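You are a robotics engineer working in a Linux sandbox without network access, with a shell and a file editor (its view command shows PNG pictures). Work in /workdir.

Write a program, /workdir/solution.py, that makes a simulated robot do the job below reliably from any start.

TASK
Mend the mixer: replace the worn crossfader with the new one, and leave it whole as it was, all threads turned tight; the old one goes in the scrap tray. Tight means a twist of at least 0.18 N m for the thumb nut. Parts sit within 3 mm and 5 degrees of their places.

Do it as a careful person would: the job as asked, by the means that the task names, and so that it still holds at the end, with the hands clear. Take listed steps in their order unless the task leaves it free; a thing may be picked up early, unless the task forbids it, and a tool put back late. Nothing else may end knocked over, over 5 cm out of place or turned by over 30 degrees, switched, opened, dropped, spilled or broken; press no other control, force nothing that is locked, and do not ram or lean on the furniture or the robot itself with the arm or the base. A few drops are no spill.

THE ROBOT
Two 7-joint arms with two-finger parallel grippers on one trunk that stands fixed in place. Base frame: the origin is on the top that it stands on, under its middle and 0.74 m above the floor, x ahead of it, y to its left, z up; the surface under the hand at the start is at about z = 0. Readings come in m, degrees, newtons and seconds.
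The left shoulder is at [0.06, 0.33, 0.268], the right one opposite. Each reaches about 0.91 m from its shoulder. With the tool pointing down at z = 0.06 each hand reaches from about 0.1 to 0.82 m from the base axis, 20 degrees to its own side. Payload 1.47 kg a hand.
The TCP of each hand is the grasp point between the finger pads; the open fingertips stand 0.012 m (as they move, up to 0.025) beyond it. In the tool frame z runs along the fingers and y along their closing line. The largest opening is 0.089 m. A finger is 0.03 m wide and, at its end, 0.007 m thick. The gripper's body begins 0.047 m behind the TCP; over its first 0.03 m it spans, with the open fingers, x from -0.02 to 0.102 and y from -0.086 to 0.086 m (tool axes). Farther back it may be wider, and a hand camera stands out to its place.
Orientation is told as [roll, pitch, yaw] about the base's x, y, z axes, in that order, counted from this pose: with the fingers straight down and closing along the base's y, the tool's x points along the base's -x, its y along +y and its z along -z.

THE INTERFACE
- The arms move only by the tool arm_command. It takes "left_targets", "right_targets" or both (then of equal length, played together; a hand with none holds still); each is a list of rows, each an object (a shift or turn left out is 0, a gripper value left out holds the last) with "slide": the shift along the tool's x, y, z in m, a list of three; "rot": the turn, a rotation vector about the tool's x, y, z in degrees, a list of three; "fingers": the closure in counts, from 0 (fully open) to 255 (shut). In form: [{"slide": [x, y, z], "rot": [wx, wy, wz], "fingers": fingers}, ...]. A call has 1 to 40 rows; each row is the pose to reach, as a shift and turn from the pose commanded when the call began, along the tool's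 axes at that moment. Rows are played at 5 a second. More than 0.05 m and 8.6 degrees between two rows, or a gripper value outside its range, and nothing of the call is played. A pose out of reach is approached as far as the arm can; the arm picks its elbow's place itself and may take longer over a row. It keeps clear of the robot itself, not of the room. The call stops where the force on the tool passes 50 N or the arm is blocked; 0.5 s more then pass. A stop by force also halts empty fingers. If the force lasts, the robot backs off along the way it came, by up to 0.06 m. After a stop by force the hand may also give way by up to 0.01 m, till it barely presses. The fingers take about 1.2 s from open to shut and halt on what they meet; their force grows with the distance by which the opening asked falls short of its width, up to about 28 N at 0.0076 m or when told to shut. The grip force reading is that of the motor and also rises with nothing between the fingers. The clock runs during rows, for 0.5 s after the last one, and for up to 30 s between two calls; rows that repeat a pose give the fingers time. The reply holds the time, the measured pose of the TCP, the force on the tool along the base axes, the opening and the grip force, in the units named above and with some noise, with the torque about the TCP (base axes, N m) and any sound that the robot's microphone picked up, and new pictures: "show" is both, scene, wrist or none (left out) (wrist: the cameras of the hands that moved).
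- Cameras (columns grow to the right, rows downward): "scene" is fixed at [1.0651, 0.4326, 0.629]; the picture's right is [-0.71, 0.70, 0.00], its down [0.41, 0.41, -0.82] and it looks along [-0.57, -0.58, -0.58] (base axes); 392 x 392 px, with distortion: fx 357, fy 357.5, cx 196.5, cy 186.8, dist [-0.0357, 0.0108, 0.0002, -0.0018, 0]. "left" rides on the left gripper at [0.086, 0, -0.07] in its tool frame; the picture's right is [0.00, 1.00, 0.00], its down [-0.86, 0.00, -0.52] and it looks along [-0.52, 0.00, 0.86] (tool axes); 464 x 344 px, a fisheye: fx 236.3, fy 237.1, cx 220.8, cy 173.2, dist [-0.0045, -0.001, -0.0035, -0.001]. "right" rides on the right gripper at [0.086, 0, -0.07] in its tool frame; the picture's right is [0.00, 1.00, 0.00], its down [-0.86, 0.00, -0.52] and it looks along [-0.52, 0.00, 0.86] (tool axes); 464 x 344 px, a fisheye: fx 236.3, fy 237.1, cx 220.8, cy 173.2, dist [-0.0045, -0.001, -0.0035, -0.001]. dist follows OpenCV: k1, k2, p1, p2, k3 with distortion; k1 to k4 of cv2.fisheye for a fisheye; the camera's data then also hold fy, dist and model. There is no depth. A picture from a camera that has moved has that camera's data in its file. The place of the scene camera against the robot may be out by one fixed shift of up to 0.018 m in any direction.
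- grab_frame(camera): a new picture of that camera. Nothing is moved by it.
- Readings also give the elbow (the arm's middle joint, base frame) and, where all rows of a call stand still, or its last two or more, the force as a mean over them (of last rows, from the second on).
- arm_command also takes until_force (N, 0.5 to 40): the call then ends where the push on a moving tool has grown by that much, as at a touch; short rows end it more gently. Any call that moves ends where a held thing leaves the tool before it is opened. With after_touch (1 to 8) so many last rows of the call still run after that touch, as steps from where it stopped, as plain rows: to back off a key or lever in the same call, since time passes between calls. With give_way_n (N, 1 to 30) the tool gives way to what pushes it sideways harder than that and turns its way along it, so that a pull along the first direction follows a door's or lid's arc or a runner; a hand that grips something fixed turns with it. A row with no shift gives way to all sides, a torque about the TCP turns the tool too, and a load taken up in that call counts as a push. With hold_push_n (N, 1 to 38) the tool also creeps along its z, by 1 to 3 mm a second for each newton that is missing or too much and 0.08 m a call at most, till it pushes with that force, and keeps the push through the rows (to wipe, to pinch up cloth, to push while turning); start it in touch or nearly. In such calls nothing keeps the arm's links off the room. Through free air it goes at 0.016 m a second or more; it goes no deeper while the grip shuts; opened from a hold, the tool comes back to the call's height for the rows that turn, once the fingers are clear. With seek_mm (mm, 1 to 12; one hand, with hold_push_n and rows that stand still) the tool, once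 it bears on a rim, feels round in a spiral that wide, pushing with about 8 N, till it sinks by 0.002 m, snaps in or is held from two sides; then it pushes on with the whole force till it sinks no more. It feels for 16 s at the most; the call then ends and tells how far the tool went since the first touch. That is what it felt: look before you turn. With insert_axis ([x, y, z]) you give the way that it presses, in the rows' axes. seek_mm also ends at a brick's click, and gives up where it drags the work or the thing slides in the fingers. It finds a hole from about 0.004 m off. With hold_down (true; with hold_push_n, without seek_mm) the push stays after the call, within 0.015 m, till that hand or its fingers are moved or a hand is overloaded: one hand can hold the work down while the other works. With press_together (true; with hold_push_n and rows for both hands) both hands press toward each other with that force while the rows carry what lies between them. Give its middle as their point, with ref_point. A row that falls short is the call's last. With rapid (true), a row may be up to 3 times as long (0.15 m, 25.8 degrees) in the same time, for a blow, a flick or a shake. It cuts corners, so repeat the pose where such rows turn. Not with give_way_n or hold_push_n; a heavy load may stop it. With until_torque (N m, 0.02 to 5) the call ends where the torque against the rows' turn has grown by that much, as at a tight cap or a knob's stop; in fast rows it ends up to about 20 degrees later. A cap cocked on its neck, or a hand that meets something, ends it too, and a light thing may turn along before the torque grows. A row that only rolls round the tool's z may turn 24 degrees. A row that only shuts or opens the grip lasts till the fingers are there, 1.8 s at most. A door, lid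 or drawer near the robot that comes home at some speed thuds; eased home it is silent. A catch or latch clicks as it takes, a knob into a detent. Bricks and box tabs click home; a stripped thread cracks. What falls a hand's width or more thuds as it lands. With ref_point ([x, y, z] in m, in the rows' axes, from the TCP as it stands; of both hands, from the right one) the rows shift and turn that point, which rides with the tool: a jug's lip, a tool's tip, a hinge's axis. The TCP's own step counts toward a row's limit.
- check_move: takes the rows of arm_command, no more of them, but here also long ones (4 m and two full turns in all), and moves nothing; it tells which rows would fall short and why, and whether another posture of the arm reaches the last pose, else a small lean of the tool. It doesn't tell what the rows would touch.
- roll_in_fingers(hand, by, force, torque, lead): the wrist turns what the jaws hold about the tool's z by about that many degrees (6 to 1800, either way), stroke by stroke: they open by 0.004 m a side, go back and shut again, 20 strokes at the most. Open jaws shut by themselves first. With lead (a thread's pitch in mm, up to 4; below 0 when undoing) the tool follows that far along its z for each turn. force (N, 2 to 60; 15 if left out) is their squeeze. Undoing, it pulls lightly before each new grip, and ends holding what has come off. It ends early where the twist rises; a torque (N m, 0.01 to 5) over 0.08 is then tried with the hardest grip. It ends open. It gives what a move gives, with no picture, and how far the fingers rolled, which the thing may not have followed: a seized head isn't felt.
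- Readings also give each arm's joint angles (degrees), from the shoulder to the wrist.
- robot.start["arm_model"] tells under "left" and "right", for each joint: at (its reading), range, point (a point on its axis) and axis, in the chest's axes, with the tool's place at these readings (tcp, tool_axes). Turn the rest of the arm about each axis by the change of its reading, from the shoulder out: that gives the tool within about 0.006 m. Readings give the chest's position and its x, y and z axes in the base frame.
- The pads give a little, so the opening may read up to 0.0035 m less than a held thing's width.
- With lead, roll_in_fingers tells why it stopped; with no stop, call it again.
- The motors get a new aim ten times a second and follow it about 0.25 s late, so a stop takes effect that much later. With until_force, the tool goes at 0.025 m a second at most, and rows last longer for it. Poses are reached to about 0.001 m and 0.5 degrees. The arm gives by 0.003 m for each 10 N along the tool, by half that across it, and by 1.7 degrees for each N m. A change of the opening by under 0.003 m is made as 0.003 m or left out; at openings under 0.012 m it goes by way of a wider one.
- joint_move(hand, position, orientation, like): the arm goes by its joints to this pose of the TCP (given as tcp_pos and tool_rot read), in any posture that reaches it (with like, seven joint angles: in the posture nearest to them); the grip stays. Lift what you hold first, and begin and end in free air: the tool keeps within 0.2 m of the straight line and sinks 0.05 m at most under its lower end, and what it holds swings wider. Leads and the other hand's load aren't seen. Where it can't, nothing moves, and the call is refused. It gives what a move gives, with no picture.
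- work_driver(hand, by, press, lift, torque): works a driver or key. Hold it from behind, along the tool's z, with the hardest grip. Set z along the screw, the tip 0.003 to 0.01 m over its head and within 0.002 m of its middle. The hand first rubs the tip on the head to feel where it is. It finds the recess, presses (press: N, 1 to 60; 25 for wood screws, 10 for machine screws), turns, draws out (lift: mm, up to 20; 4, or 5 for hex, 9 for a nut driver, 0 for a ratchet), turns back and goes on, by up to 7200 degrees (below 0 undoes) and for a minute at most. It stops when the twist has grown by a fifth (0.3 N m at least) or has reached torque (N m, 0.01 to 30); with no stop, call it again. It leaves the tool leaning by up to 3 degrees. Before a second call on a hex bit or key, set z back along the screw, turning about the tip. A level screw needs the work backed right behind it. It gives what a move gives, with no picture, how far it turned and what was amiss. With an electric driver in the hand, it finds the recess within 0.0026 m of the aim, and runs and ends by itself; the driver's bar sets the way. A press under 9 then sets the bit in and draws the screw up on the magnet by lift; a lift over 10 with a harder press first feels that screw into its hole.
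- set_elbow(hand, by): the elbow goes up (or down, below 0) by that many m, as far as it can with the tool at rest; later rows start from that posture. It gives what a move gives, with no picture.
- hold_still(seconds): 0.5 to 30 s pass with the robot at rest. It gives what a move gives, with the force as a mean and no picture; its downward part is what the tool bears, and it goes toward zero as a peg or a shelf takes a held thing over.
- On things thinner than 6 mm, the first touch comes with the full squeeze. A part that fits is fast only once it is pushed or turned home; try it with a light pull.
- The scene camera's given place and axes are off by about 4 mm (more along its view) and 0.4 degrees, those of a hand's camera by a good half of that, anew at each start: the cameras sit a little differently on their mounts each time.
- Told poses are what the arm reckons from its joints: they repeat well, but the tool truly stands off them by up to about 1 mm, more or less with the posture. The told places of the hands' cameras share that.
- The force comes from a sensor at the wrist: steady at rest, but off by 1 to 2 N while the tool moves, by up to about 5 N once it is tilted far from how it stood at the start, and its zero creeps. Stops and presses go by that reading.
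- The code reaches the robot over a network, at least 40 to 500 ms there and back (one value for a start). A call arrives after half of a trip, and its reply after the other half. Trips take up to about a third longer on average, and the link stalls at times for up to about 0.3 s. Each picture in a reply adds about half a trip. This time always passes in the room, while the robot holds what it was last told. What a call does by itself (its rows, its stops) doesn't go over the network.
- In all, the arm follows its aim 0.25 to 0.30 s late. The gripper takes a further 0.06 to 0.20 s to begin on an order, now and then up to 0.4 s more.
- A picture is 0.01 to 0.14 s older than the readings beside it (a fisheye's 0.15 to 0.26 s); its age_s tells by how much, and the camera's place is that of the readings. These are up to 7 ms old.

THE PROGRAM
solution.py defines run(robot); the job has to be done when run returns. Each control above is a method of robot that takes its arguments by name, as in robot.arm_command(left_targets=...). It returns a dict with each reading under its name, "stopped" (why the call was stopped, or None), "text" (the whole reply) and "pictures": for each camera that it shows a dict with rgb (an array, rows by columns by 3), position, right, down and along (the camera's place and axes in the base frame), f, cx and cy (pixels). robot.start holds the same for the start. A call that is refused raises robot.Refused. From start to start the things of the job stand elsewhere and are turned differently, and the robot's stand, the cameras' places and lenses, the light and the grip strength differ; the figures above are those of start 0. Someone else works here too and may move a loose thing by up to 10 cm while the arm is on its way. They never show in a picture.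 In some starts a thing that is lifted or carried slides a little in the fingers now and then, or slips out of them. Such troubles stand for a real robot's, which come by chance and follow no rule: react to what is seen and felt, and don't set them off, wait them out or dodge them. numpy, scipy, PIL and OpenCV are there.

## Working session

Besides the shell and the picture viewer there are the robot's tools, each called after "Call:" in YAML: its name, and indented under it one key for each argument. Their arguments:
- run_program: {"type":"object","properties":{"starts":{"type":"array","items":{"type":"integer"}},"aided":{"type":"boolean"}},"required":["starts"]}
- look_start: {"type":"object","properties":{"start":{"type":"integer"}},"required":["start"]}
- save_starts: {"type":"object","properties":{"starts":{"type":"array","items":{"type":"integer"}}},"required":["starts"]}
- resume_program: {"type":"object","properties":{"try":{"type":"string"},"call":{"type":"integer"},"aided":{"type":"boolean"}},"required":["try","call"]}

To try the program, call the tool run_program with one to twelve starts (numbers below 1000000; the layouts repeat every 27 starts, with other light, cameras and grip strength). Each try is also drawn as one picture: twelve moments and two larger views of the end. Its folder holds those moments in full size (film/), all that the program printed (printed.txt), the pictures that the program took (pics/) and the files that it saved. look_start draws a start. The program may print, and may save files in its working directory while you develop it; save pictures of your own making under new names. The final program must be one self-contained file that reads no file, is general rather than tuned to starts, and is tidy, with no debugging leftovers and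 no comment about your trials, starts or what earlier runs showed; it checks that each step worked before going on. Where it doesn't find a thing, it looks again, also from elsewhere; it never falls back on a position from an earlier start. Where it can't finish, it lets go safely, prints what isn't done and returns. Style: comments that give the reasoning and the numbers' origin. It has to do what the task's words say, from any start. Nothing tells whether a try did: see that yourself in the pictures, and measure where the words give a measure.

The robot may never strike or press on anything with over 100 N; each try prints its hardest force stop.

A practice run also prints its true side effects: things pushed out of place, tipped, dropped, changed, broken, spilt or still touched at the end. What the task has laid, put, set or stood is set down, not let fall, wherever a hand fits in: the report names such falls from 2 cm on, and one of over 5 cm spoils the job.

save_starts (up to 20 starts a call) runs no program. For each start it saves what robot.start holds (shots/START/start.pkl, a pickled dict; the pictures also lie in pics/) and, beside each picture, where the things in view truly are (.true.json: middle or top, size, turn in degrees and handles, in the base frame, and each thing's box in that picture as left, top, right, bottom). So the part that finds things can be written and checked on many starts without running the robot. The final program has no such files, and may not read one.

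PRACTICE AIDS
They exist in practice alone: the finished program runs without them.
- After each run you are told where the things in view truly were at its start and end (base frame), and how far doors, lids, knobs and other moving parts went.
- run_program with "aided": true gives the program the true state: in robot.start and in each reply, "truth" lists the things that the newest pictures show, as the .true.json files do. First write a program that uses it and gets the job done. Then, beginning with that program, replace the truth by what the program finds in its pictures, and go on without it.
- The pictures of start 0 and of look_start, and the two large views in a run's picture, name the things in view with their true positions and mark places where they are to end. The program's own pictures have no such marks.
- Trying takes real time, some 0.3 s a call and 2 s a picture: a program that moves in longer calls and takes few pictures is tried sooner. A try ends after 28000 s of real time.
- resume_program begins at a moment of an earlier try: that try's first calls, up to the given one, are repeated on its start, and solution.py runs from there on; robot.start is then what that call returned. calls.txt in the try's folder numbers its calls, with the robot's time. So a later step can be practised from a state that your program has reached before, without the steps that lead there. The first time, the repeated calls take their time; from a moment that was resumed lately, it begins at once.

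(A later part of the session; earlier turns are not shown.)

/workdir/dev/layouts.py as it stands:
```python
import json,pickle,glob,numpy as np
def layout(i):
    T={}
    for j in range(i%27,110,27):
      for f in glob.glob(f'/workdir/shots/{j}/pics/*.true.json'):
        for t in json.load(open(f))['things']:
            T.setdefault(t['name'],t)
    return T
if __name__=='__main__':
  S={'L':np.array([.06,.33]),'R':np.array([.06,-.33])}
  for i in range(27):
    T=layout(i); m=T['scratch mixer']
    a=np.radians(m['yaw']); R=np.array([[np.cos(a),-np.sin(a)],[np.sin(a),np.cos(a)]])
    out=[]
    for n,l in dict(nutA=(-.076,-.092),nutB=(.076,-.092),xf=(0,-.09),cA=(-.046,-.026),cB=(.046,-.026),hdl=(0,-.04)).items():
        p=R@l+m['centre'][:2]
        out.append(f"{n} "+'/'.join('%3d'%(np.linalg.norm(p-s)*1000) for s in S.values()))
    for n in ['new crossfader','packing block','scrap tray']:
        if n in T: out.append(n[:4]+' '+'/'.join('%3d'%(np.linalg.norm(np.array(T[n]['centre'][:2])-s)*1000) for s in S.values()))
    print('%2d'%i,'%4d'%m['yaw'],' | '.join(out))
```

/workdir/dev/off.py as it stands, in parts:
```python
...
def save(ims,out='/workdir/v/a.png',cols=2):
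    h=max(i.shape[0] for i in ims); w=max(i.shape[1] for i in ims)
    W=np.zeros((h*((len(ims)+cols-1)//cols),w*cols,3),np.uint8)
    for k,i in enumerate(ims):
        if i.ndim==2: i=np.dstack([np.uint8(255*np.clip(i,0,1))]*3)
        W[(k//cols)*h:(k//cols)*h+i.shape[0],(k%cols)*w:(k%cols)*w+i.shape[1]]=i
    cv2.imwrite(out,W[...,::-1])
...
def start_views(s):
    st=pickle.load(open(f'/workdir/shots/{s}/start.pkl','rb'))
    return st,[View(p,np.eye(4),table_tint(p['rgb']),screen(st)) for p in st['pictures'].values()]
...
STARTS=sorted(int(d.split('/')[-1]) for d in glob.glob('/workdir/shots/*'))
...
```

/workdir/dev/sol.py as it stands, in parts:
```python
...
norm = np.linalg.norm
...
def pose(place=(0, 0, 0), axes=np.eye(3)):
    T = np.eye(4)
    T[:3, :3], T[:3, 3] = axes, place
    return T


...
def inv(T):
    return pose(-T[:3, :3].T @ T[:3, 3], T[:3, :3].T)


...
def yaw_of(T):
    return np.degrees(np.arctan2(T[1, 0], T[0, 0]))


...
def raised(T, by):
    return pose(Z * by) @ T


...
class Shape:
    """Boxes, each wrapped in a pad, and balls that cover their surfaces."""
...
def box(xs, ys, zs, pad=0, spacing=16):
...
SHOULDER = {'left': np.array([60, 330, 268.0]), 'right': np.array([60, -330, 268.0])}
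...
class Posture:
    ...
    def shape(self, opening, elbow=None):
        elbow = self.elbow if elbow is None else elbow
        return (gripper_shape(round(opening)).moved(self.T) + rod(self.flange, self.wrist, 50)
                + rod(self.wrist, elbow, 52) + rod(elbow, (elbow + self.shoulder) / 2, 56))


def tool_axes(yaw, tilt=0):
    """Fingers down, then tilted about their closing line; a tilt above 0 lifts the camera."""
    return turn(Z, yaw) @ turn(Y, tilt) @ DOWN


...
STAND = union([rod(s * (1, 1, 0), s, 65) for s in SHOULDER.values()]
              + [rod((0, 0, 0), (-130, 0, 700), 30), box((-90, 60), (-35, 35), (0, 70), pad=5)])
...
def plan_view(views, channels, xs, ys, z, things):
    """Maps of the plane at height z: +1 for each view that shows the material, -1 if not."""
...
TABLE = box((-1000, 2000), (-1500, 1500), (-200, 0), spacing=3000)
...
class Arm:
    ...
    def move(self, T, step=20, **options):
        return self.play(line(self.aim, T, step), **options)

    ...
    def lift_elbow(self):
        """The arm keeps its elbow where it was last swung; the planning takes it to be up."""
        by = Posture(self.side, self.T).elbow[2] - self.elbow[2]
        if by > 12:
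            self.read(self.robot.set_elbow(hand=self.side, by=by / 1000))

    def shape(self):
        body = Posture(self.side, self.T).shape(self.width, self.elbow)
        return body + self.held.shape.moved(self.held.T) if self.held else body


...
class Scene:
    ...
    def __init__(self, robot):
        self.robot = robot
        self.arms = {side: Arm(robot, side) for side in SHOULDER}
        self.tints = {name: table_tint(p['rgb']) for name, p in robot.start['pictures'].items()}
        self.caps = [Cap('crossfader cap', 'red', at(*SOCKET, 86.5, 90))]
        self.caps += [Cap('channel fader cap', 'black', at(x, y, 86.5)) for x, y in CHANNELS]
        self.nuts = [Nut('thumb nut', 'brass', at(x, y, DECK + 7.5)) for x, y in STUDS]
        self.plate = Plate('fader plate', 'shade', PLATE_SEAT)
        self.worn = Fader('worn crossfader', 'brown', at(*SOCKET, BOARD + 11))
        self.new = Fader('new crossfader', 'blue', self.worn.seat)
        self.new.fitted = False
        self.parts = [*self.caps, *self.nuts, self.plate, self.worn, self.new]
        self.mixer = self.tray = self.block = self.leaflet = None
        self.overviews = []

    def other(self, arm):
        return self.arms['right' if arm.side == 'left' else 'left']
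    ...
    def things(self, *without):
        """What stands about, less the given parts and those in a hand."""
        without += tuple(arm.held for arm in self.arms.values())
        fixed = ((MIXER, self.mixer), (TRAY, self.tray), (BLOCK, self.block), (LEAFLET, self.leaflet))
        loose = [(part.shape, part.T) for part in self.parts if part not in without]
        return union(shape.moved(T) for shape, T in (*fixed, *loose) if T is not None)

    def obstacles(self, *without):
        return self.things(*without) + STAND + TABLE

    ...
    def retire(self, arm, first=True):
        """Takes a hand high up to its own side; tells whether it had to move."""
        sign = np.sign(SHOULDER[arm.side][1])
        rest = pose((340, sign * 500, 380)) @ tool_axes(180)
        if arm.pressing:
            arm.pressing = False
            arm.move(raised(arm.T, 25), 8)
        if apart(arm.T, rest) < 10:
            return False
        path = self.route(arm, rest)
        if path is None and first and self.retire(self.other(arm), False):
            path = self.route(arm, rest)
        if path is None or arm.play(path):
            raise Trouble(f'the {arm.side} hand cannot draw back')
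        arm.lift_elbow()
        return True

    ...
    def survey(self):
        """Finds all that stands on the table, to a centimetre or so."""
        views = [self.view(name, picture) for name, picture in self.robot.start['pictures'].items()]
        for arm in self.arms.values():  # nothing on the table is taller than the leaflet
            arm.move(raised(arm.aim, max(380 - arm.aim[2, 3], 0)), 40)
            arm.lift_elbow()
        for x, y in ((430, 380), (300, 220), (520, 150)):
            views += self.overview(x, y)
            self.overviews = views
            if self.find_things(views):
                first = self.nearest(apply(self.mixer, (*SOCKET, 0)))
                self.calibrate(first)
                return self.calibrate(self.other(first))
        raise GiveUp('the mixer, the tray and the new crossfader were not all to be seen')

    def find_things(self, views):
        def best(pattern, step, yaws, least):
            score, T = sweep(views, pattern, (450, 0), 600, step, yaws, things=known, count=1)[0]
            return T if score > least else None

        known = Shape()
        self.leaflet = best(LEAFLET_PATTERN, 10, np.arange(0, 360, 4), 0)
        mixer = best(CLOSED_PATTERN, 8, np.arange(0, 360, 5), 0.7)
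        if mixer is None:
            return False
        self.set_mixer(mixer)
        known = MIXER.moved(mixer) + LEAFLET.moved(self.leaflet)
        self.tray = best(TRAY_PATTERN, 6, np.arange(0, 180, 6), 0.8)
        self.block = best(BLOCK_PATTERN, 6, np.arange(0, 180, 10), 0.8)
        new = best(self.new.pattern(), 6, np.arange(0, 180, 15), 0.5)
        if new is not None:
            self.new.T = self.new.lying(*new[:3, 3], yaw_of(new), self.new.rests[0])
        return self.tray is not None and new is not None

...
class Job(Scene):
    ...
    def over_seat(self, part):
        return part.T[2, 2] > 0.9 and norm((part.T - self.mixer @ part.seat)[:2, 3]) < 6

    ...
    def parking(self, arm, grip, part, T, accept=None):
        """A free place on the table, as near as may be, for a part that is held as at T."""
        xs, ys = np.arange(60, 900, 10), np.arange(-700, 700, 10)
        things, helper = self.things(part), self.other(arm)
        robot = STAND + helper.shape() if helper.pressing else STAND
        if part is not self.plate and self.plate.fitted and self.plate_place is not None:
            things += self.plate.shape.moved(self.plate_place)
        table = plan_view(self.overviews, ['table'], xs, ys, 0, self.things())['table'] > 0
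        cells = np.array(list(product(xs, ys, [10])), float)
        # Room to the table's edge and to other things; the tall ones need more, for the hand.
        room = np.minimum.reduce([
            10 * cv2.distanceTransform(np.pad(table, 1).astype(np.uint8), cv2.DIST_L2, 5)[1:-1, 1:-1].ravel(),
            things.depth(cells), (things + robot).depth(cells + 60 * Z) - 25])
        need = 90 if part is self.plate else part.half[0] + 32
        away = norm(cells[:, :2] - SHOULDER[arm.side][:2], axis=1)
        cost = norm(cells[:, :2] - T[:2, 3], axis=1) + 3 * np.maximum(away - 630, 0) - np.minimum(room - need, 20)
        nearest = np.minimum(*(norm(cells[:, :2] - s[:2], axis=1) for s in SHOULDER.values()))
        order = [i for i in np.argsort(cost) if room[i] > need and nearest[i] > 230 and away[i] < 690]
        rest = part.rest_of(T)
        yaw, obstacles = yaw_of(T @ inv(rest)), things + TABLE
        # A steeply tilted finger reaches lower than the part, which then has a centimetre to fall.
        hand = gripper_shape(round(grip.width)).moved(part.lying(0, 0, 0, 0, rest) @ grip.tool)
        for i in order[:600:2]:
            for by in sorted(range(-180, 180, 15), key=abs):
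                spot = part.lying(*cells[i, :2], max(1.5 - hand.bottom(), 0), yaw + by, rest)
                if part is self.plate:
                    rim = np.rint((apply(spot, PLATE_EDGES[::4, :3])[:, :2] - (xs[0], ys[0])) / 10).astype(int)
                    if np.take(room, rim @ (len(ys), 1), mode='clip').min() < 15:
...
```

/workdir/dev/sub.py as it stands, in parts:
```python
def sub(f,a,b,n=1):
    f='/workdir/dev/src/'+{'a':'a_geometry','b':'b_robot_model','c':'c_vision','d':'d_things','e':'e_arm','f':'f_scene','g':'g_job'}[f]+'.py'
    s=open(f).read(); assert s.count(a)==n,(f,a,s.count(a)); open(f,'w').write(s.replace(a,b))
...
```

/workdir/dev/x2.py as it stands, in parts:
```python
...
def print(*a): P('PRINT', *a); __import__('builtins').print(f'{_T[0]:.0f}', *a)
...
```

```bash
cd /workdir; cat dev/harness.py dev/x2.py dev/off.py dev/lg.sh dev/sub.py dev/build.sh; cat v/w1.py
```

```text
# ======================================================================== dev harness
import pickle as _pk, time as _time, traceback as _tb
_LOG = open('log.txt', 'a', buffering=1); _T = [0.0]; _TRUTH = {}; _VIEWS = []
def P(*a): _LOG.write(' '.join(map(str, (f'{_T[0]:4.0f}', *a))) + '\n')
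def _f(v, n=1): return '(' + ' '.join(f'{x:.{n}f}' for x in np.ravel(v)) + ')'
def _p(T): return 'None' if T is None else _f(T[:3, 3]) + f' yaw {yaw_of(T):.1f} up {_f(T[2, :3], 2)}'
def _truth(names=None):
    for t in _TRUTH.get('last') or []:
        if names is None or any(n in t['name'] for n in names):
            P('      TRUE', t['name'], _f(np.multiply(t.get('centre', t.get('top')), 1000), 0), t['yaw'], t.get('tilt'))
class _Proxy:
    def __init__(s, r): s._r = r; s.start = r.start; s.Refused = r.Refused; _TRUTH['last'] = r.start.get('truth'); s.n = 0
    def __getattr__(s, name):
        fn = getattr(s._r, name)
        def call(**kw):
            s.n += 1
            try: o = fn(**kw)
            except s.Refused as e: P('REFUSED', name, e); raise
            _T[0] = o.get('time', _T[0])
            if o.get('truth'): _TRUTH['last'] = o['truth']
            if name == 'grab_frame': P(f'    #{s.n} picture', kw['camera']); return o
            h = kw.get('hand') or ('left' if 'left_targets' in kw else 'right')
            opts = {k: (v if not isinstance(v, list) else '') for k, v in kw.items() if not k.endswith('targets') and k != 'hand'}
            ex = [(k, v) for k, v in o.items() if k not in ('stopped', 'text', 'time', 'truth', 'pictures', 'taken', 'arm_model') and not k.startswith(('left', 'right', 'chest', 'stopped'))]
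            st = (o['stopped'] or '').replace('the force on the tool changed by as much as was asked', 'TOUCH').replace('stopped in ', '').replace(f' ({h} hand)', '')
            if h + '_tcp_pos' in o:
                P(f'    #{s.n}', h[0], name if name != 'arm_command' else f'{len(kw[h + "_targets"])}r', _f(np.multiply(o[h + '_tcp_pos'], 1000)), _f(o[h + '_tool_rot'], 0), 'F' + _f(o[h + '_wrist_force']),
                  'Tz %.2f' % o[h + '_ft_torque'][2], 'w%.1f' % (1000 * o[h + '_gripper_width']), 'j7 %.0f' % o[h + '_joint angles'][6], opts or '', st[:110], ex or '')
            else: P(name, o['text'])
            return o
        return call
def _show(x):
    if isinstance(x, Arm): return x.side
    if isinstance(x, Part): return x.name
    if isinstance(x, np.ndarray): return _p(x) if x.shape == (4, 4) else _f(x)
    if isinstance(x, Grip): return f'grip(w{x.width:.0f} {_f(x.tool[:3, 3])} z{_f(x.tool[:3, 2], 2)})'
    if isinstance(x, (list, tuple)): return '[' + ', '.join(map(_show, x[:5])) + ']'
    if isinstance(x, float): return f'{x:.2f}'
    if isinstance(x, View): return f'view{getattr(x, "n", "")}'
    return str(x)[:40] if isinstance(x, (int, str, bool, type(None), np.generic)) else type(x).__name__
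def _trace(cls, name, after=None, enter=True):
    fn = getattr(cls, name, None)
    if fn is None: return
    def wrapped(self, *a, **k):
        if enter: P('>', name, *map(_show, a))
        try: r = fn(self, *a, **k)
        except Exception as e: P('!', name, type(e).__name__, e); raise
        if after: after(self, a, r)
        return r
    setattr(cls, name, wrapped)
_view0 = Scene.view
def _view(self, camera, picture=None):
    v = _view0(self, camera, picture); v.n = len(_VIEWS)
    _VIEWS.append(dict(cam=camera, t=_T[0], T=v.T.copy(), mount=self.arms[camera].mount if camera in self.arms else np.eye(4), rgb=v.rgb, tint=v.tint, focal=v.focal, centre=v.centre, dist=v.dist, fisheye=v.fisheye,
                       screen=(v.screen.frames, v.screen.halves, v.screen.pads), truth=_TRUTH.get('last'), mixer=self.mixer, tray=self.tray, block=self.block, leaflet=self.leaflet, parts=[(p.T, p.fitted) for p in self.parts],
                       tools={s: (a.T, a.width, a.held and self.parts.index(a.held), a.grip and a.grip.tool) for s, a in self.arms.items()}))
    _pk.dump(_VIEWS[-1], open('views.pkl', 'ab')); P('      view', v.n, camera)
    return v
Scene.view = _view
_sweep0 = sweep
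def sweep(*a, **k):
    r = _sweep0(*a, **k); P('      sweep', a[1][0][0], *[f'{s:.2f} {_f(T[:3, 3], 0)} {yaw_of(T):.0f};' for s, T in r[:2]]); return r
_trace(Scene, 'fit_mixer', lambda s, a, r: (P('      mixer', _p(r[0])[:-20], f'share {r[1]:.2f} n {r[2]}', _f(r[3][:3, 3]) + _f(rotvec(r[3]), 2) if r[3][0, 3] else ''), _truth(['mixer'])), enter=False)
for _n in ('survey', 'calibrate', 'locate_mixer', 'overview'): _trace(Scene, _n)
_trace(Scene, 'find_things', lambda s, a, r: _truth(['new', 'tray', 'block', 'leaflet', 'mixer']))
for _n in ('put_aside','scrap','push_on','screw_on','pull_off','unscrew','hold_down','fetch','park','hand_over','offer','start_nut','grasp_nut','recover','find','locate_tray','set_down','finish'): _trace(Job, _n)
_trace(Job, 'grasp', lambda s, a, r: P('      grasped', _show(r)))
_trace(Job, 'recognise', lambda s, a, r: (P('      recognise', a[0].name, len(a[2]), 'starts', f'{r[0]:.2f}', _p(r[1])), _truth([a[0].name])), enter=False)
_trace(Job, 'check_hold', lambda s, a, r: P('      hold', _show(a[0].grip)))
_run = run
def print(*a): P('PRINT', *a); __import__('builtins').print(f'{_T[0]:.0f}', *a)
def run(robot):
    t0 = _time.time()
    try: _run(_Proxy(robot))
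    except Exception: P(_tb.format_exc()); print(_tb.format_exc()[-300:])
    P('END real', _time.time() - t0, 'cpu', _time.process_time())
import sys,pickle,glob,json,time; sys.path.insert(0,'/workdir/dev')
from sol import *
from layouts import layout
def save(ims,out='/workdir/v/a.png',cols=2):
    h=max(i.shape[0] for i in ims); w=max(i.shape[1] for i in ims)
    W=np.zeros((h*((len(ims)+cols-1)//cols),w*cols,3),np.uint8)
    for k,i in enumerate(ims):
        if i.ndim==2: i=np.dstack([np.uint8(255*np.clip(i,0,1))]*3)
        W[(k//cols)*h:(k//cols)*h+i.shape[0],(k%cols)*w:(k%cols)*w+i.shape[1]]=i
    cv2.imwrite(out,W[...,::-1])
def logs(run): return {e['tag']:e for e in pickle.load(open(f'/workdir/runs/{run}_start0/log.pkl','rb'))}
def tool(r,h): return pose(np.multiply(r[h+'_tcp_pos'],1000),Rotation.from_euler('xyz',r[h+'_tool_rot'],degrees=True).as_matrix())@DOWN
def screen(r): return union(Posture(h,tool(r,h)).shape(r[h+"_gripper_width"]*1000,np.multiply(r[h+"_elbow"],1000)) for h in SHOULDER)
def start_views(s):
    st=pickle.load(open(f'/workdir/shots/{s}/start.pkl','rb'))
    return st,[View(p,np.eye(4),table_tint(p['rgb']),screen(st)) for p in st['pictures'].values()]
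def tpose(t): return at(*np.multiply(t['centre'][:2],1000),0,t['yaw'])
def big(v,sc=2,g=.7): return cv2.resize((255*(v.rgb/255.)**g).astype(np.uint8),None,fx=sc,fy=sc,interpolation=cv2.INTER_CUBIC)
def dots(im,v,P,sc=2,col=(255,0,255),r=18):
    for u,w in v.project(np.array(P)):
        if abs(u)<2000 and abs(w)<2000: cv2.circle(im,(int((u+.5)*sc*16-8),int((w+.5)*sc*16-8)),r,col,-1,cv2.LINE_AA,4)
    return im
STARTS=sorted(int(d.split('/')[-1]) for d in glob.glob('/workdir/shots/*'))
def wrap(a,m=360): return (a+m/2)%m-m/2
def records(d):
    out=[]
    with open(f'/workdir/runs/{d}/views.pkl','rb') as f:
        while True:
            try: out.append(pickle.load(f))
            except EOFError: return out
def view_of(r,mount=None):
    v=View.__new__(View); v.T=r['T'].copy() if mount is None else r['T']@inv(r['mount'])@mount
    for k in ('rgb','tint','focal','centre','dist','fisheye'): setattr(v,k,r[k])
    v.screen=Shape(*r['screen']); v.glaring=(v.rgb[...,1]>245).mean()>0.3; v.rec=r; return v
class FakeRobot:
    class Refused(Exception): pass
    def __init__(s): s.start=pickle.load(open('/workdir/shots/0/start.pkl','rb'))
def job_of(r):
    j=Job(FakeRobot()); j.mixer=r['mixer']
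    for p,(T,f) in zip(j.parts,r['parts']): p.T,p.fitted=T,f
    for k in ('tray','block','leaflet'): setattr(j,k,r.get(k))
    for s,(T,w,h,g) in r['tools'].items():
        a=j.arms[s]; a.T=a.aim=T; a.width=w
        if g is not None and h is not None: a.held=j.parts[h]; a.grip=Grip(g,w,0)
    return j
def true(r,name): return [t for t in r['truth'] or [] if name in t['name']]
def crop(v,P,half=50,sc=3,ch=None,pts=None):
    u=v.project(np.array([P]))[0]; M=np.float32([[sc,0,sc*(half-u[0])],[0,sc,sc*(half-u[1])]])
    src=(255*(v.rgb/255.)**.7).astype(np.uint8) if ch is None else np.dstack([np.uint8(255*np.clip(v.channels[ch],0,1))]*3)
    im=cv2.warpAffine(src,M,(2*half*sc,)*2,flags=cv2.INTER_CUBIC)
    if pts is not None:
        for a,b in v.project(pts)@M[:,:2].T+M[:,2]: cv2.circle(im,(int(a*16),int(b*16)),16,(255,0,255),-1,cv2.LINE_AA,4)
    return im
#!/bin/bash
# lg.sh run from to [grep -v pattern]
awk -v a=$2 -v b=$3 '$1>=a && $1<=b' /workdir/runs/$1/log.txt | grep -v "TRUE scr\|picture\|sweep\|^ *[0-9]* ! ${4:+\\|$4}" | sed "s/; the commanded pose[^[]*//; s/'insert_axis': '', //; s/the [a-z]* tool went since the first touch/went/; s/it sank and bears again, or is held from two sides/SANK/; s/np.float64//; s/ up (0.00 0.00 1.00)//; s/  */ /g" | cut -c1-${W:-190}
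def sub(f,a,b,n=1):
    f='/workdir/dev/src/'+{'a':'a_geometry','b':'b_robot_model','c':'c_vision','d':'d_things','e':'e_arm','f':'f_scene','g':'g_job'}[f]+'.py'
    s=open(f).read(); assert s.count(a)==n,(f,a,s.count(a)); open(f,'w').write(s.replace(a,b))
def between(f,a,b,new):
    f='/workdir/dev/src/'+{'a':'a_geometry','b':'b_robot_model','c':'c_vision','d':'d_things','e':'e_arm','f':'f_scene','g':'g_job'}[f]+'.py'
    s=open(f).read(); i=s.index(a); j=s.index(b,i) if b else len(s); open(f,'w').write(s[:i]+new+s[j:])
#!/bin/bash
# build.sh [harness files...] : concatenates the modules into solution.py (and dev/sol.py for offline use)
cd /workdir; cat dev/src/[a-z]_*.py > dev/sol.py; cat dev/sol.py "$@" > solution.py
import sys; sys.path.insert(0,'dev')
from off import *
xs,ys=np.arange(-200,1300,10),np.arange(-1000,1001,10); ims=[]; sc=[]
for n in range(27):
    s=[k for k in STARTS if k%27==n][0]; st,V=start_views(s)
    t=plan_view(V,['table'],xs,ys,0,Shape())['table']>0
    cols=ys[t.sum(0)>12]; rows=xs[t.sum(1)>20]
    print(n,s,'y',cols.min(),cols.max(),'x',rows.min(),rows.max(), 'tcp',[np.multiply(st[h+'_tcp_pos'],1000).round().astype(int).tolist() for h in SHOULDER])
    im=cv2.resize((255*(st['pictures']['scene']['rgb']/255.)**.55).astype(np.uint8),(220,220),interpolation=cv2.INTER_AREA); cv2.putText(im,str(n),(4,18),0,.6,(255,255,0),2); sc.append(im)
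save(sc,cols=7)
```

```bash
cd /workdir; cat > v/w2.py <<'EOF'
import sys; sys.path.insert(0,'dev')
from off import *
xs,ys=np.arange(-200,1100,10),np.arange(-1000,1001,10); ims=[]
for n in range(27):
    s=[k for k in STARTS if k%27==n][0]; st,V=start_views(s)
    t=plan_view(V,['table'],xs,ys,0,Shape())['table']
    im=np.dstack([np.uint8(np.clip(128+60*t,0,255))]*3)[::-1,::-1].copy()
    cv2.putText(im,str(n),(4,18),0,.6,(255,255,0),2); ims.append(im)
save(ims,cols=6)
EOF
python3 v/w2.py; sed -n 1,200p dev/mock.py
```

```text
"""Kinematic stand-in for the robot: checks the planning on every layout without the simulator."""
import sys; sys.path.insert(0,'/workdir/dev')
from off import *
import sol, traceback
class Mock:
    class Refused(Exception): pass
    def __init__(s,n):
        s.start,s.views=start_views(n); s.start=dict(s.start); s.r=dict(s.start); s.T={h:tool(s.start,h) for h in SHOULDER}; s.t=0; s.job=None; s.tz=0; s.calls=0
    def reply(s,h,stopped=None,**kw):
        T=s.T[h]; P=Posture(h,T); r=s.r
        r.update({h+'_tcp_pos':T[:3,3]/1000,h+'_tool_rot':Rotation.from_matrix((T@DOWN)[:3,:3]).as_euler('xyz',degrees=True),h+'_elbow':P.elbow/1000,h+'_joint angles':[0]*6+[P.spin*(1 if h=='left' else -1)]})
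        s.calls+=1; return {**r,'stopped':stopped,**kw}
    def set_elbow(s,hand,by): return s.reply(hand)
    def arm_command(s,left_targets=None,right_targets=None,**o):
        h='left' if left_targets else 'right'; rows=left_targets or right_targets; assert len(rows)<=40
        T0=prev=s.T[h]; s.t+=.8
        for r in rows:
            T=T0@pose(np.multiply(r['slide'],1000))@turn(r['rot']); w=rotvec(inv(prev)@T)
            assert apart(T,prev)<=50 and (norm(w)<=8.6 or (norm(w[:2])<.1 and norm(w)<=24)),(apart(T,prev),w)
            s.t+=max(.2,apart(T,prev)/25 if 'until_force' in o else 0); prev=T
            if 'fingers' in r: s.r[h+'_gripper_width']=max(OPEN*(1-r['fingers']/255),s.stop.get(h,0) if r['fingers']==255 else 0)/1000; s.t+=.6
        s.T[h]=prev; return s.reply(h,heard='snap' if 'hold_push_n' in o else None)
def trial(n,verbose=False):
    L=layout(n); rob=Mock(n); rob.stop={}; job=Job(rob); notes=[]; t0=time.time()
    def survey():
        job.leaflet=tpose(L['leaflet']); job.set_mixer(tpose(L['scratch mixer'])); job.tray=tpose(L['scrap tray'])
        job.block=sweep(rob.views,BLOCK_PATTERN,(500,0),600,6,np.arange(0,180,10),things=job.things())[0][1]
        t=L['new crossfader']; job.new.T=pose(np.multiply(t['centre'],1000)*(1,1,0)+Z*9)@turn(Z,t['yaw'])@turn(X,90)@pose(Z*-6); job.overviews=list(rob.views)
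        for arm in job.arms.values(): arm.move(raised(arm.aim,max(380-arm.aim[2,3],0)),40)
        job.overview(); a=job.nearest(apply(job.mixer,(*SOCKET,0))); job.calibrate(a); job.calibrate(job.other(a)); job.overviews=list(rob.views)
    job.survey=survey; job.view=lambda *a:None
    job.find_mixer=lambda v,r,**k:(job.mixer,np.eye(4)); job.fit_mixer=lambda v,T,**k:(job.mixer,1,99,np.eye(4)); job.check_hold=lambda a:None
    job.recognise=lambda part,v,st:(1,part.T); job.locate_tray=lambda arm:job.look(arm,job.tray[:3,3],250)
    g0=job.grasp
    def grasp(arm,grip,part,T=None):
        rob.stop[arm.side]=grip.width; notes.append(f'{arm.side[0].upper()}{grip.tilt or ""}'+('e' if grip.width==76 else 'x' if grip.width==40.5 else '')); return g0(arm,grip,part,T)
    job.grasp=grasp
    def lower(arm,T,beyond,force):
        if arm.held in job.nuts and T[2,3]>70: T=raised(T,4.8)
        arm.move(T,5,until_force=3); return 0
    Arm.lower=lower
    Arm.tug=lambda arm:state['on']; Arm.bear=lambda arm,f:None; Arm.seek=lambda arm,f:setattr(arm,'heard','snap'); state={'on':False}; so=job.screw_on
    def screw_on(n): state['on']=True; so(n)
    job.screw_on=screw_on; ng=job.nut_grip
    def nut_grip(n):
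        a,g=ng(n); job.nut_tilt=g.tilt; lo,hi=job.stroke(a,g,n); notes.append(f'<{hi-lo}>'); return a,g
    job.nut_grip=nut_grip
    tn=job.turn_nut
    def turn_nut(arm,grip,nut,a,b,*r,**k):
        y=tn(arm,grip,nut,a,b,*r,**k)
        if b<a and nut.undone<0: arm.torque=Z*.4
        else: arm.torque=Z*0
        return y
    job.turn_nut=turn_nut; h0=job.hold_down
    def hold(helper,T):
        rob.stop[helper.side]=0
        h0(helper,T)
        notes.append(f'h{angle(helper.aim[:3,2],-Z):.0f}(%d,%d)'%tuple(apply(inv(job.mixer)@T,(0,0,25))[:2].round()))
    pp=job.plan_pull
    def plan_pull(part):
        r=pp(part)
        if r[2] is None and part is not job.plate: notes.append('NOHELP')
        return r
    job.plan_pull=plan_pull
    job.hold_down=hold; ho=job.hand_over
    def hand(g,u): a=ho(g,u); notes.append('@%d,%d,%d'%tuple(a.held.T[:3,3])); return a
    job.hand_over=hand
    try:
        job.survey()
        for name,step,part in job.steps(): notes.append('|'); step(part)
        job.finish(); res='ok'
    except Exception as e:
        res=f'FAIL {type(e).__name__} {e}'
        if verbose or not isinstance(e,(Trouble,GiveUp)): traceback.print_exc(limit=-4)
    print(n,res,f'{rob.t:.0f}s cpu {time.time()-t0:.0f}',' '.join(x for x in notes if x).replace(' | ','|'),flush=True)
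    return job
if __name__=='__main__':
    from multiprocessing import Pool
    ns=[int(a) for a in sys.argv[1:]] or [i for i in range(27) if i!=17]
    if len(ns)==1: trial(ns[0],True)
    else:
        with Pool(2) as p: 
            class _N:
                pass
            def f(n): trial(n)
            import os
        pid=os.fork()
        for n in ns[pid>0::2]: trial(n)
        if pid: os.wait()
```

View /workdir/v/a.png

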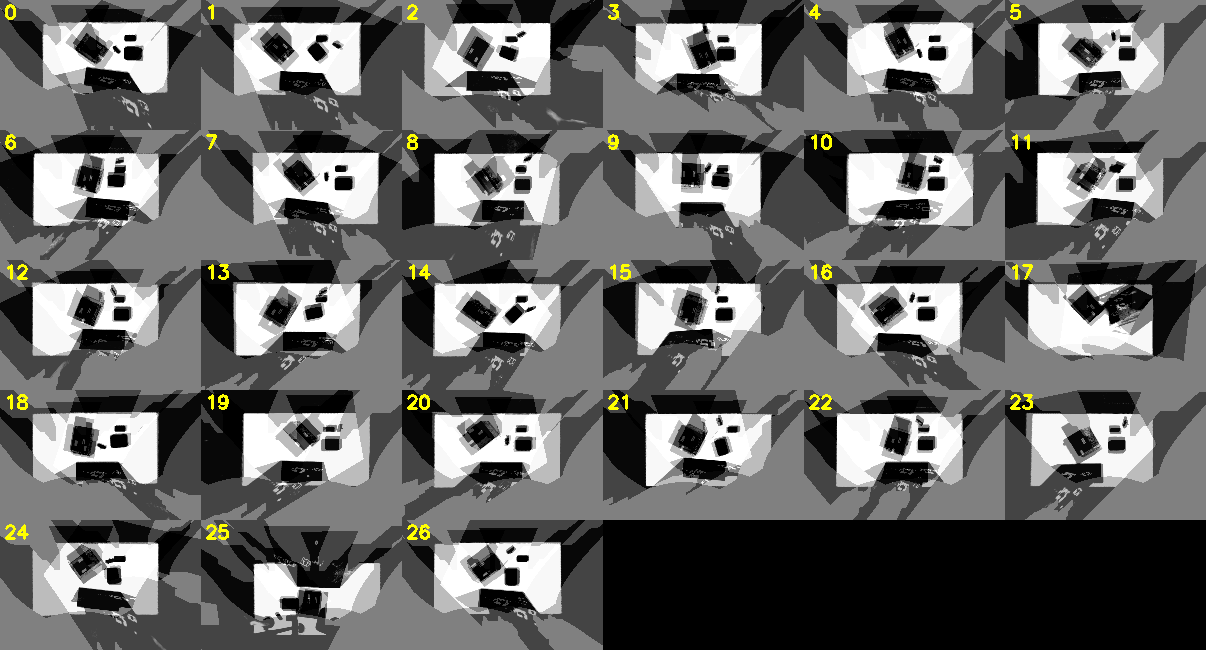

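```bash
cd /workdir; cat > v/w3.py <<'EOF'
import sys; sys.path.insert(0,'dev')
from off import *
out={}
for s in STARTS:
    st,V=start_views(s); e=[]
    for sign in (1,-1):
        ys=sign*np.arange(440,1000,10)
        votes=plan_view(V,['table'],np.arange(150,650,20),ys,0,Shape())['table'].sum(0)
        e.append(int(ys[np.cumsum(votes).argmax()]))
    out.setdefault(s%27,[]).append((e,[int(st[h+'_tcp_pos'][k]*1000) for h in SHOULDER for k in (0,1,2)]))
for n in sorted(out): print(n,[e for e,_ in out[n]],[t for _,t in out[n]][:2])
EOF
python3 v/w3.py
```

```text
0 [[570, -670], [580, -680]] [[415, 203, 319, 361, -152, 320], [423, 187, 303, 420, -192, 272]]
1 [[670, -590]] [[356, 295, 335, 379, -96, 313]]
2 [[770, -470]] [[317, 230, 373, 665, -330, 216]]
3 [[680, -580]] [[367, 134, 317, 375, -109, 363]]
4 [[570, -680]] [[352, 170, 348, 374, -115, 296]]
5 [[670, -580]] [[294, 654, 281, 384, -76, 324]]
6 [[670, -580]] [[348, 178, 351, 372, -119, 325]]
7 [[480, -760]] [[375, 109, 353, 413, -207, 304]]
8 [[670, -560]] [[326, 627, 353, 362, -149, 346]]
9 [[680, -570]] [[439, 252, 314, 439, -145, 297]]
10 [[560, -680]] [[375, 110, 311, 323, -220, 374]]
11 [[680, -570], [670, -570]] [[332, 624, 332, 375, -111, 306], [409, 216, 302, 442, -136, 270]]
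12 [[670, -570]] [[358, 157, 328, 435, -157, 282]]
13 [[670, -580]] [[333, 207, 353, 386, -66, 336]]
14 [[680, -580]] [[390, 247, 355, 386, -64, 309]]
15 [[660, -570]] [[415, 201, 310, 549, -330, 310]]
16 [[670, -550]] [[347, 182, 348, 445, -126, 289]]
17 [[770, -470], [770, -470], [770, -470], [780, -470]] [[416, 272, 330, 318, -35, 371], [368, 280, 368, 386, -67, 295]]
18 [[670, -570]] [[379, 265, 296, 382, -82, 367]]
19 [[580, -670]] [[387, 560, 374, 350, -173, 354]]
20 [[680, -570]] [[420, 193, 305, 368, -132, 311]]
21 [[570, -670]] [[337, 197, 362, 430, -167, 277]]
22 [[670, -580]] [[361, 150, 313, 367, -137, 324]]
23 [[740, -470]] [[317, 228, 375, 389, -41, 330]]
24 [[670, -570]] [[340, 191, 347, 665, -330, 216]]
25 [[470, -780], [470, -780], [470, -770]] [[318, 41, 369, 370, -277, 303], [387, 60, 318, 395, -239, 284]]
26 [[680, -580]] [[377, 266, 307, 386, -66, 307]]
```

```bash
cd /workdir; cat > v/e1.py <<'EOF'
import sys; sys.path.insert(0,'dev')
from sub import *
sub('f',"""        self.overviews = []

    def other""","""        self.overviews, self.ends, self.room = [], {}, STAND + TABLE

    def other""")
sub('f',"return self.things(*without) + STAND + TABLE","return self.things(*without) + self.room")
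sub('f',"""        sign = np.sign(SHOULDER[arm.side][1])
        rest = pose((340, sign * 500, 380)) @ tool_axes(180)
""","""        rest = pose((340, np.clip(0.87 * self.ends[arm.side], -500, 500), 380)) @ tool_axes(180)
""")
sub('f',"""        for arm in self.arms.values():  # nothing on the table is taller than the leaflet
            arm.move(raised(arm.aim, max(380 - arm.aim[2, 3], 0)), 40)
            arm.lift_elbow()
""","""        self.find_ends(views)
        for arm in self.arms.values():  # nothing on the table is taller than the leaflet
            _, y, z = arm.aim[:3, 3]
            arm.move(raised(arm.aim, max(380 - z, 0)), 40)
            arm.move(pose(Y * (np.clip(y, -420, 420) - y)) @ arm.aim, 40)
            arm.lift_elbow()
""")
sub('f',"""    def find_things(self, views):
""","""    def find_ends(self, views):
        \"\"\"Finds the table's two ends: 70 mm beyond either there may be a wall.\"\"\"
        self.room = STAND + TABLE
        for side, shoulder in SHOULDER.items():
            sign = np.sign(shoulder[1])
            ys = sign * np.arange(460, 1000, 10)
            votes = plan_view(views, ['table'], np.arange(150, 650, 20), ys, 0, Shape())['table']
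            self.ends[side] = end = ys[np.cumsum(votes.sum(0)).argmax()]
            self.room += box((-1000, 2000), (end + 50 * sign, 2000 * sign), (0, 2000), spacing=3000)

    def find_things(self, views):
""")
sub('g',"""        robot = STAND + helper.shape() if helper.pressing else STAND
""","""        robot = STAND + helper.shape() if helper.pressing else STAND
""")
sub('g',"yaw, obstacles = yaw_of(T @ inv(rest)), things + TABLE","yaw, obstacles = yaw_of(T @ inv(rest)), things + self.room")
sub('g',"""        return part.T[2, 2] > 0.9 and norm((part.T - self.mixer @ part.seat)[:2, 3]) < 6""",
"""        return bool(part.T[2, 2] > 0.9 and norm((part.T - self.mixer @ part.seat)[:2, 3]) < 6)""")
EOF
python3 v/e1.py
sed -i 's/        for arm in job.arms.values(): arm.move(raised(arm.aim,max(380-arm.aim\[2,3\],0)),40)/        job.find_ends(rob.views)\n        for arm in job.arms.values(): arm.move(raised(arm.aim,max(380-arm.aim[2,3],0)),40); arm.move(pose(Y*(np.clip(arm.aim[1,3],-420,420)-arm.aim[1,3]))@arm.aim,40)/' dev/mock.py
dev/build.sh dev/harness.py dev/x2.py; (OMP_NUM_THREADS=1 python3 dev/mock.py > v/mock.txt 2>&1 &) ; W=230 dev/lg.sh 020_start39 560 900 | head -90
```

```text
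 560 #209 l 1r (637.3 82.4 188.2) (0 -0 68) F(0.5 -0.2 0.0) Tz 0.01 w32.4 j7 -84 
 562 #210 l 4r (666.5 65.3 111.1) (0 -0 68) F(0.4 -0.4 -0.6) Tz 0.00 w32.4 j7 -83 
 563 #211 l 1r (666.7 65.2 110.6) (0 -0 68) F(0.6 -0.2 -0.2) Tz 0.01 w32.4 j7 -83 
 564 #212 l 1r (667.9 65.4 110.8) (0 -0 68) F(0.4 -0.2 -0.1) Tz 0.00 w32.4 j7 -83 
 565 #213 l 1r (667.9 65.4 110.9) (0 -0 68) F(0.4 -0.1 -0.1) Tz 0.00 w32.4 j7 -83 
 565 view 22 left
 565 mixer (585.0 100.0 0.0) yaw 68.0 share 0.68 n 98 
 565 > grasp left grip(w18 (0.0 0.0 19.7) z(0.00 0.00 -1.00)) worn crossfader
 567 #215 l 1r (668.6 66.6 111.3) (0 -0 68) F(0.5 -0.2 0.2) Tz 0.01 w32.4 j7 -82 
 569 #216 l 7r (668.8 66.5 76.8) (0 -0 68) F(0.2 -0.2 0.1) Tz 0.01 w32.4 j7 -82 {'until_force': 6} 
 571 #217 l 1r (669.1 66.5 77.3) (-0 -0 68) F(1.3 -0.6 0.1) Tz -0.01 w17.9 j7 -82 
 571 grasped grip(w18 (0.4 0.0 20.3) z(0.00 0.00 -1.00))
 572 #218 l 2r (669.0 66.5 77.3) (-0 -0 68) F(4.6 -2.2 -6.1) Tz -0.01 w17.9 j7 -82 
 574 #219 l 2r (669.1 66.5 77.3) (0 -0 68) F(7.0 -3.1 -12.4) Tz -0.02 w17.9 j7 -82 
 575 #220 l 2r (669.2 66.3 79.6) (0 -0 68) F(7.2 -3.1 -15.3) Tz -0.03 w17.9 j7 -82 
 576 #221 l 2r (672.7 64.7 96.9) (0 -0 68) F(0.1 -0.7 -0.1) Tz 0.00 w17.9 j7 -82 [('heard', 'pop')]
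 578 #222 l 3r (669.1 66.8 119.3) (0 -0 68) F(0.5 -0.5 -0.3) Tz 0.00 w17.9 j7 -83 
 581 #223 r 6r (547.1 76.2 121.4) (22 -0 -30) F(0.8 -0.1 -0.5) Tz 0.03 w0.0 j7 -106 
 587 #224 r 24r (337.9 -499.3 379.2) (-0 -0 180) F(0.7 0.0 -0.6) Tz -0.02 w0.0 j7 -33 
 587 > locate_tray left
 591 #225 l 13r (558.0 -184.0 157.0) (-0 15 75) F(0.5 0.3 -0.5) Tz -0.03 w17.9 j7 -60 
 591 view 23 left
 591 > set_down left (549.0 -210.0 21.4) yaw 88.0 up (0.00 -0.26 0.97) 45
 594 #227 l 8r (542.5 -208.8 86.2) (-15 0 88) F(0.7 0.3 -0.6) Tz 0.00 w17.9 j7 -31 
 598 #228 l 17r (543.2 -209.3 41.3) (-15 0 88) F(0.8 -0.4 0.5) Tz 0.01 w17.9 j7 -30 {'until_force': 3.5} row 14: TOUCH
 600 #229 l 1r (543.2 -209.3 41.2) (-15 0 88) F(0.5 -0.3 0.0) Tz 0.02 w32.0 j7 -30 
 601 #230 l 3r (534.7 -208.8 70.4) (-15 0 88) F(0.7 -0.3 -0.1) Tz 0.03 w32.0 j7 -29 
 601 > push_on new crossfader
 601 > fetch new crossfader function
 601 > find new crossfader right (766.5 -118.5 26.8) yaw -45.0 up (0.41 -0.00 -0.91)
 608 #231 l 26r (340.4 500.4 379.6) (-0 0 180) F(0.6 -0.6 0.1) Tz 0.01 w32.0 j7 -16 
 614 #232 r 22r (688.2 -132.7 78.9) (-0 24 135) F(0.5 0.0 0.5) Tz -0.02 w0.0 j7 101 
 615 #233 r set_elbow (688.2 -133.1 77.7) (-0 24 135) F(0.4 -0.2 -0.2) Tz -0.01 w0.0 j7 95 {'by': (0.0195927306281651)} 
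 617 #234 r 1r (688.3 -133.5 77.7) (-0 24 135) F(0.2 -0.2 -0.1) Tz -0.01 w36.1 j7 95 
 617 view 24 right
 617 recognise new crossfader 0 starts 0.00 None
 617 TRUE new crossfader (780 -136 9) 30.0 90
 617 recognise new crossfader 12 starts 1.20 (777.8 -130.5 9.0) yaw 30.2 up (-0.00 1.00 0.00)
 617 TRUE new crossfader (780 -136 9) 30.0 90
 617 > grasp right grip(w40 (-3.4 23.6 9.3) z(0.28 -0.96 -0.00)) new crossfader
 622 #236 r 12r (770.9 -145.5 65.9) (-0 16 -150) F(0.8 0.2 0.0) Tz 0.00 w36.1 j7 -0 
 623 #237 r set_elbow (770.8 -145.5 65.6) (-0 16 -150) F(0.7 0.3 -0.4) Tz -0.01 w36.1 j7 -10 {'by': (0.024214628624845774)} 
 625 #238 r 1r (770.3 -145.1 65.4) (-0 16 -150) F(0.7 0.3 -0.5) Tz 0.00 w54.7 j7 -10 
 627 #239 r 7r (778.7 -140.3 32.7) (-0 16 -150) F(0.9 0.5 0.1) Tz -0.01 w54.7 j7 -10 {'until_force': 6} 
 630 #240 r 1r (779.1 -140.4 34.5) (0 16 -150) F(-0.6 -1.2 3.7) Tz -0.02 w23.2 j7 -10 
 630 PRINT Trying again: the fingers did not close on the new crossfader
 630 > recover
 631 #241 r 1r (778.9 -140.2 32.4) (0 16 -150) F(0.8 0.4 -0.1) Tz -0.01 w36.8 j7 -10 
 632 #242 r 3r (770.9 -144.3 61.1) (0 16 -150) F(0.9 0.1 0.0) Tz 0.00 w36.8 j7 -10 
 632 > push_on new crossfader
 632 > fetch new crossfader function
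 632 > find new crossfader right (779.5 -140.3 32.6) yaw 30.2 up (0.28 0.00 -0.96)
 635 #243 r 4r (713.0 -92.4 83.8) (0 16 -150) F(0.4 0.2 -0.2) Tz -0.01 w36.8 j7 -2 
 635 view 25 right
 635 recognise new crossfader 1 starts 0.00 None
 635 TRUE new crossfader (786 -143 9) 30.0 90
 635 recognise new crossfader 13 starts 0.68 (781.9 -135.5 17.5) yaw 31.2
 635 TRUE new crossfader (786 -143 9) 30.0 90
 640 #245 r 12r (726.6 -185.8 92.6) (0 15 -75) F(0.7 0.3 -0.4) Tz 0.01 w36.8 j7 -88 
 641 #246 r set_elbow (727.0 -186.5 93.1) (0 15 -75) F(0.7 0.2 -0.6) Tz 0.01 w36.8 j7 -96 {'by': (0.018857801896759497)} 
 641 view 26 right
 641 recognise new crossfader 13 starts 0.56 (782.0 -136.2 17.5) yaw 31.0
 641 TRUE new crossfader (786 -143 9) 30.0 90
 641 > grasp right grip(w18 (-3.8 0.0 22.8) z(0.28 -0.00 -0.96)) new crossfader
 644 #248 r 1r (726.9 -186.7 92.8) (0 15 -75) F(0.7 0.0 -0.8) Tz 0.01 w32.0 j7 -96 
 647 #249 r 11r (769.9 -143.0 73.1) (-0 16 -149) F(0.5 0.1 -0.4) Tz -0.01 w32.0 j7 -21 
 649 #250 r 7r (778.6 -137.7 40.5) (-0 16 -149) F(0.6 0.2 -0.4) Tz -0.01 w32.0 j7 -21 {'until_force': 6} 
 651 #251 r 1r (778.4 -137.9 40.4) (-0 16 -149) F(0.6 0.3 -0.3) Tz -0.02 w23.2 j7 -21 
 651 PRINT Trying again: the fingers did not close on the new crossfader
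 651 > recover
 652 #252 r 1r (778.4 -137.9 40.3) (-0 16 -149) F(0.5 0.3 -0.6) Tz -0.02 w36.8 j7 -21 
 654 #253 r 3r (770.5 -141.9 69.0) (-0 16 -149) F(0.6 0.0 -0.5) Tz 0.00 w36.8 j7 -21 
 654 > push_on new crossfader
 654 > fetch new crossfader function
 654 > find new crossfader right (778.8 -138.1 40.3) yaw 31.0 up (0.28 0.00 -0.96)
 656 #254 r 4r (715.9 -98.5 92.2) (-0 16 -149) F(0.4 0.1 -0.5) Tz -0.01 w36.8 j7 -15 
 656 view 27 right
 656 recognise new crossfader 1 starts 0.75 (780.4 -133.2 17.5) yaw 30.9
 656 TRUE new crossfader (784 -140 9) 30.0 90
 656 recognise new crossfader 13 starts 1.42 (782.3 -135.5 9.0) yaw 29.9 up (-0.00 1.00 0.00)
 656 TRUE new crossfader (784 -140 9) 30.0 90
 656 > grasp right grip(w40 (-3.4 23.6 9.3) z(0.28 -0.96 -0.00)) new crossfader
 660 #256 r 4r (775.1 -150.1 65.4) (0 16 -150) F(0.4 0.1 -0.4) Tz -0.01 w36.8 j7 -20 
 662 #257 r 1r (775.1 -150.1 65.4) (0 16 -150) F(0.4 0.0 -0.3) Tz 0.00 w54.7 j7 -20 
 665 #258 r 7r (783.7 -145.5 33.3) (0 16 -150) F(0.5 0.3 -0.5) Tz -0.01 w54.7 j7 -20 {'until_force': 6} 
 667 #259 r 1r (783.7 -145.3 34.2) (0 16 -150) F(0.3 -0.3 2.5) Tz 0.00 w23.2 j7 -20 
 667 PRINT Trying again: the fingers did not close on the new crossfader
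 667 > recover
 668 #260 r 1r (783.3 -145.1 31.9) (0 16 -150) F(0.6 0.2 0.0) Tz 0.00 w36.8 j7 -20 
 670 #261 r 3r (775.2 -149.0 59.4) (0 16 -150) F(0.5 0.0 -0.3) Tz 0.00 w36.8 j7 -20 
```

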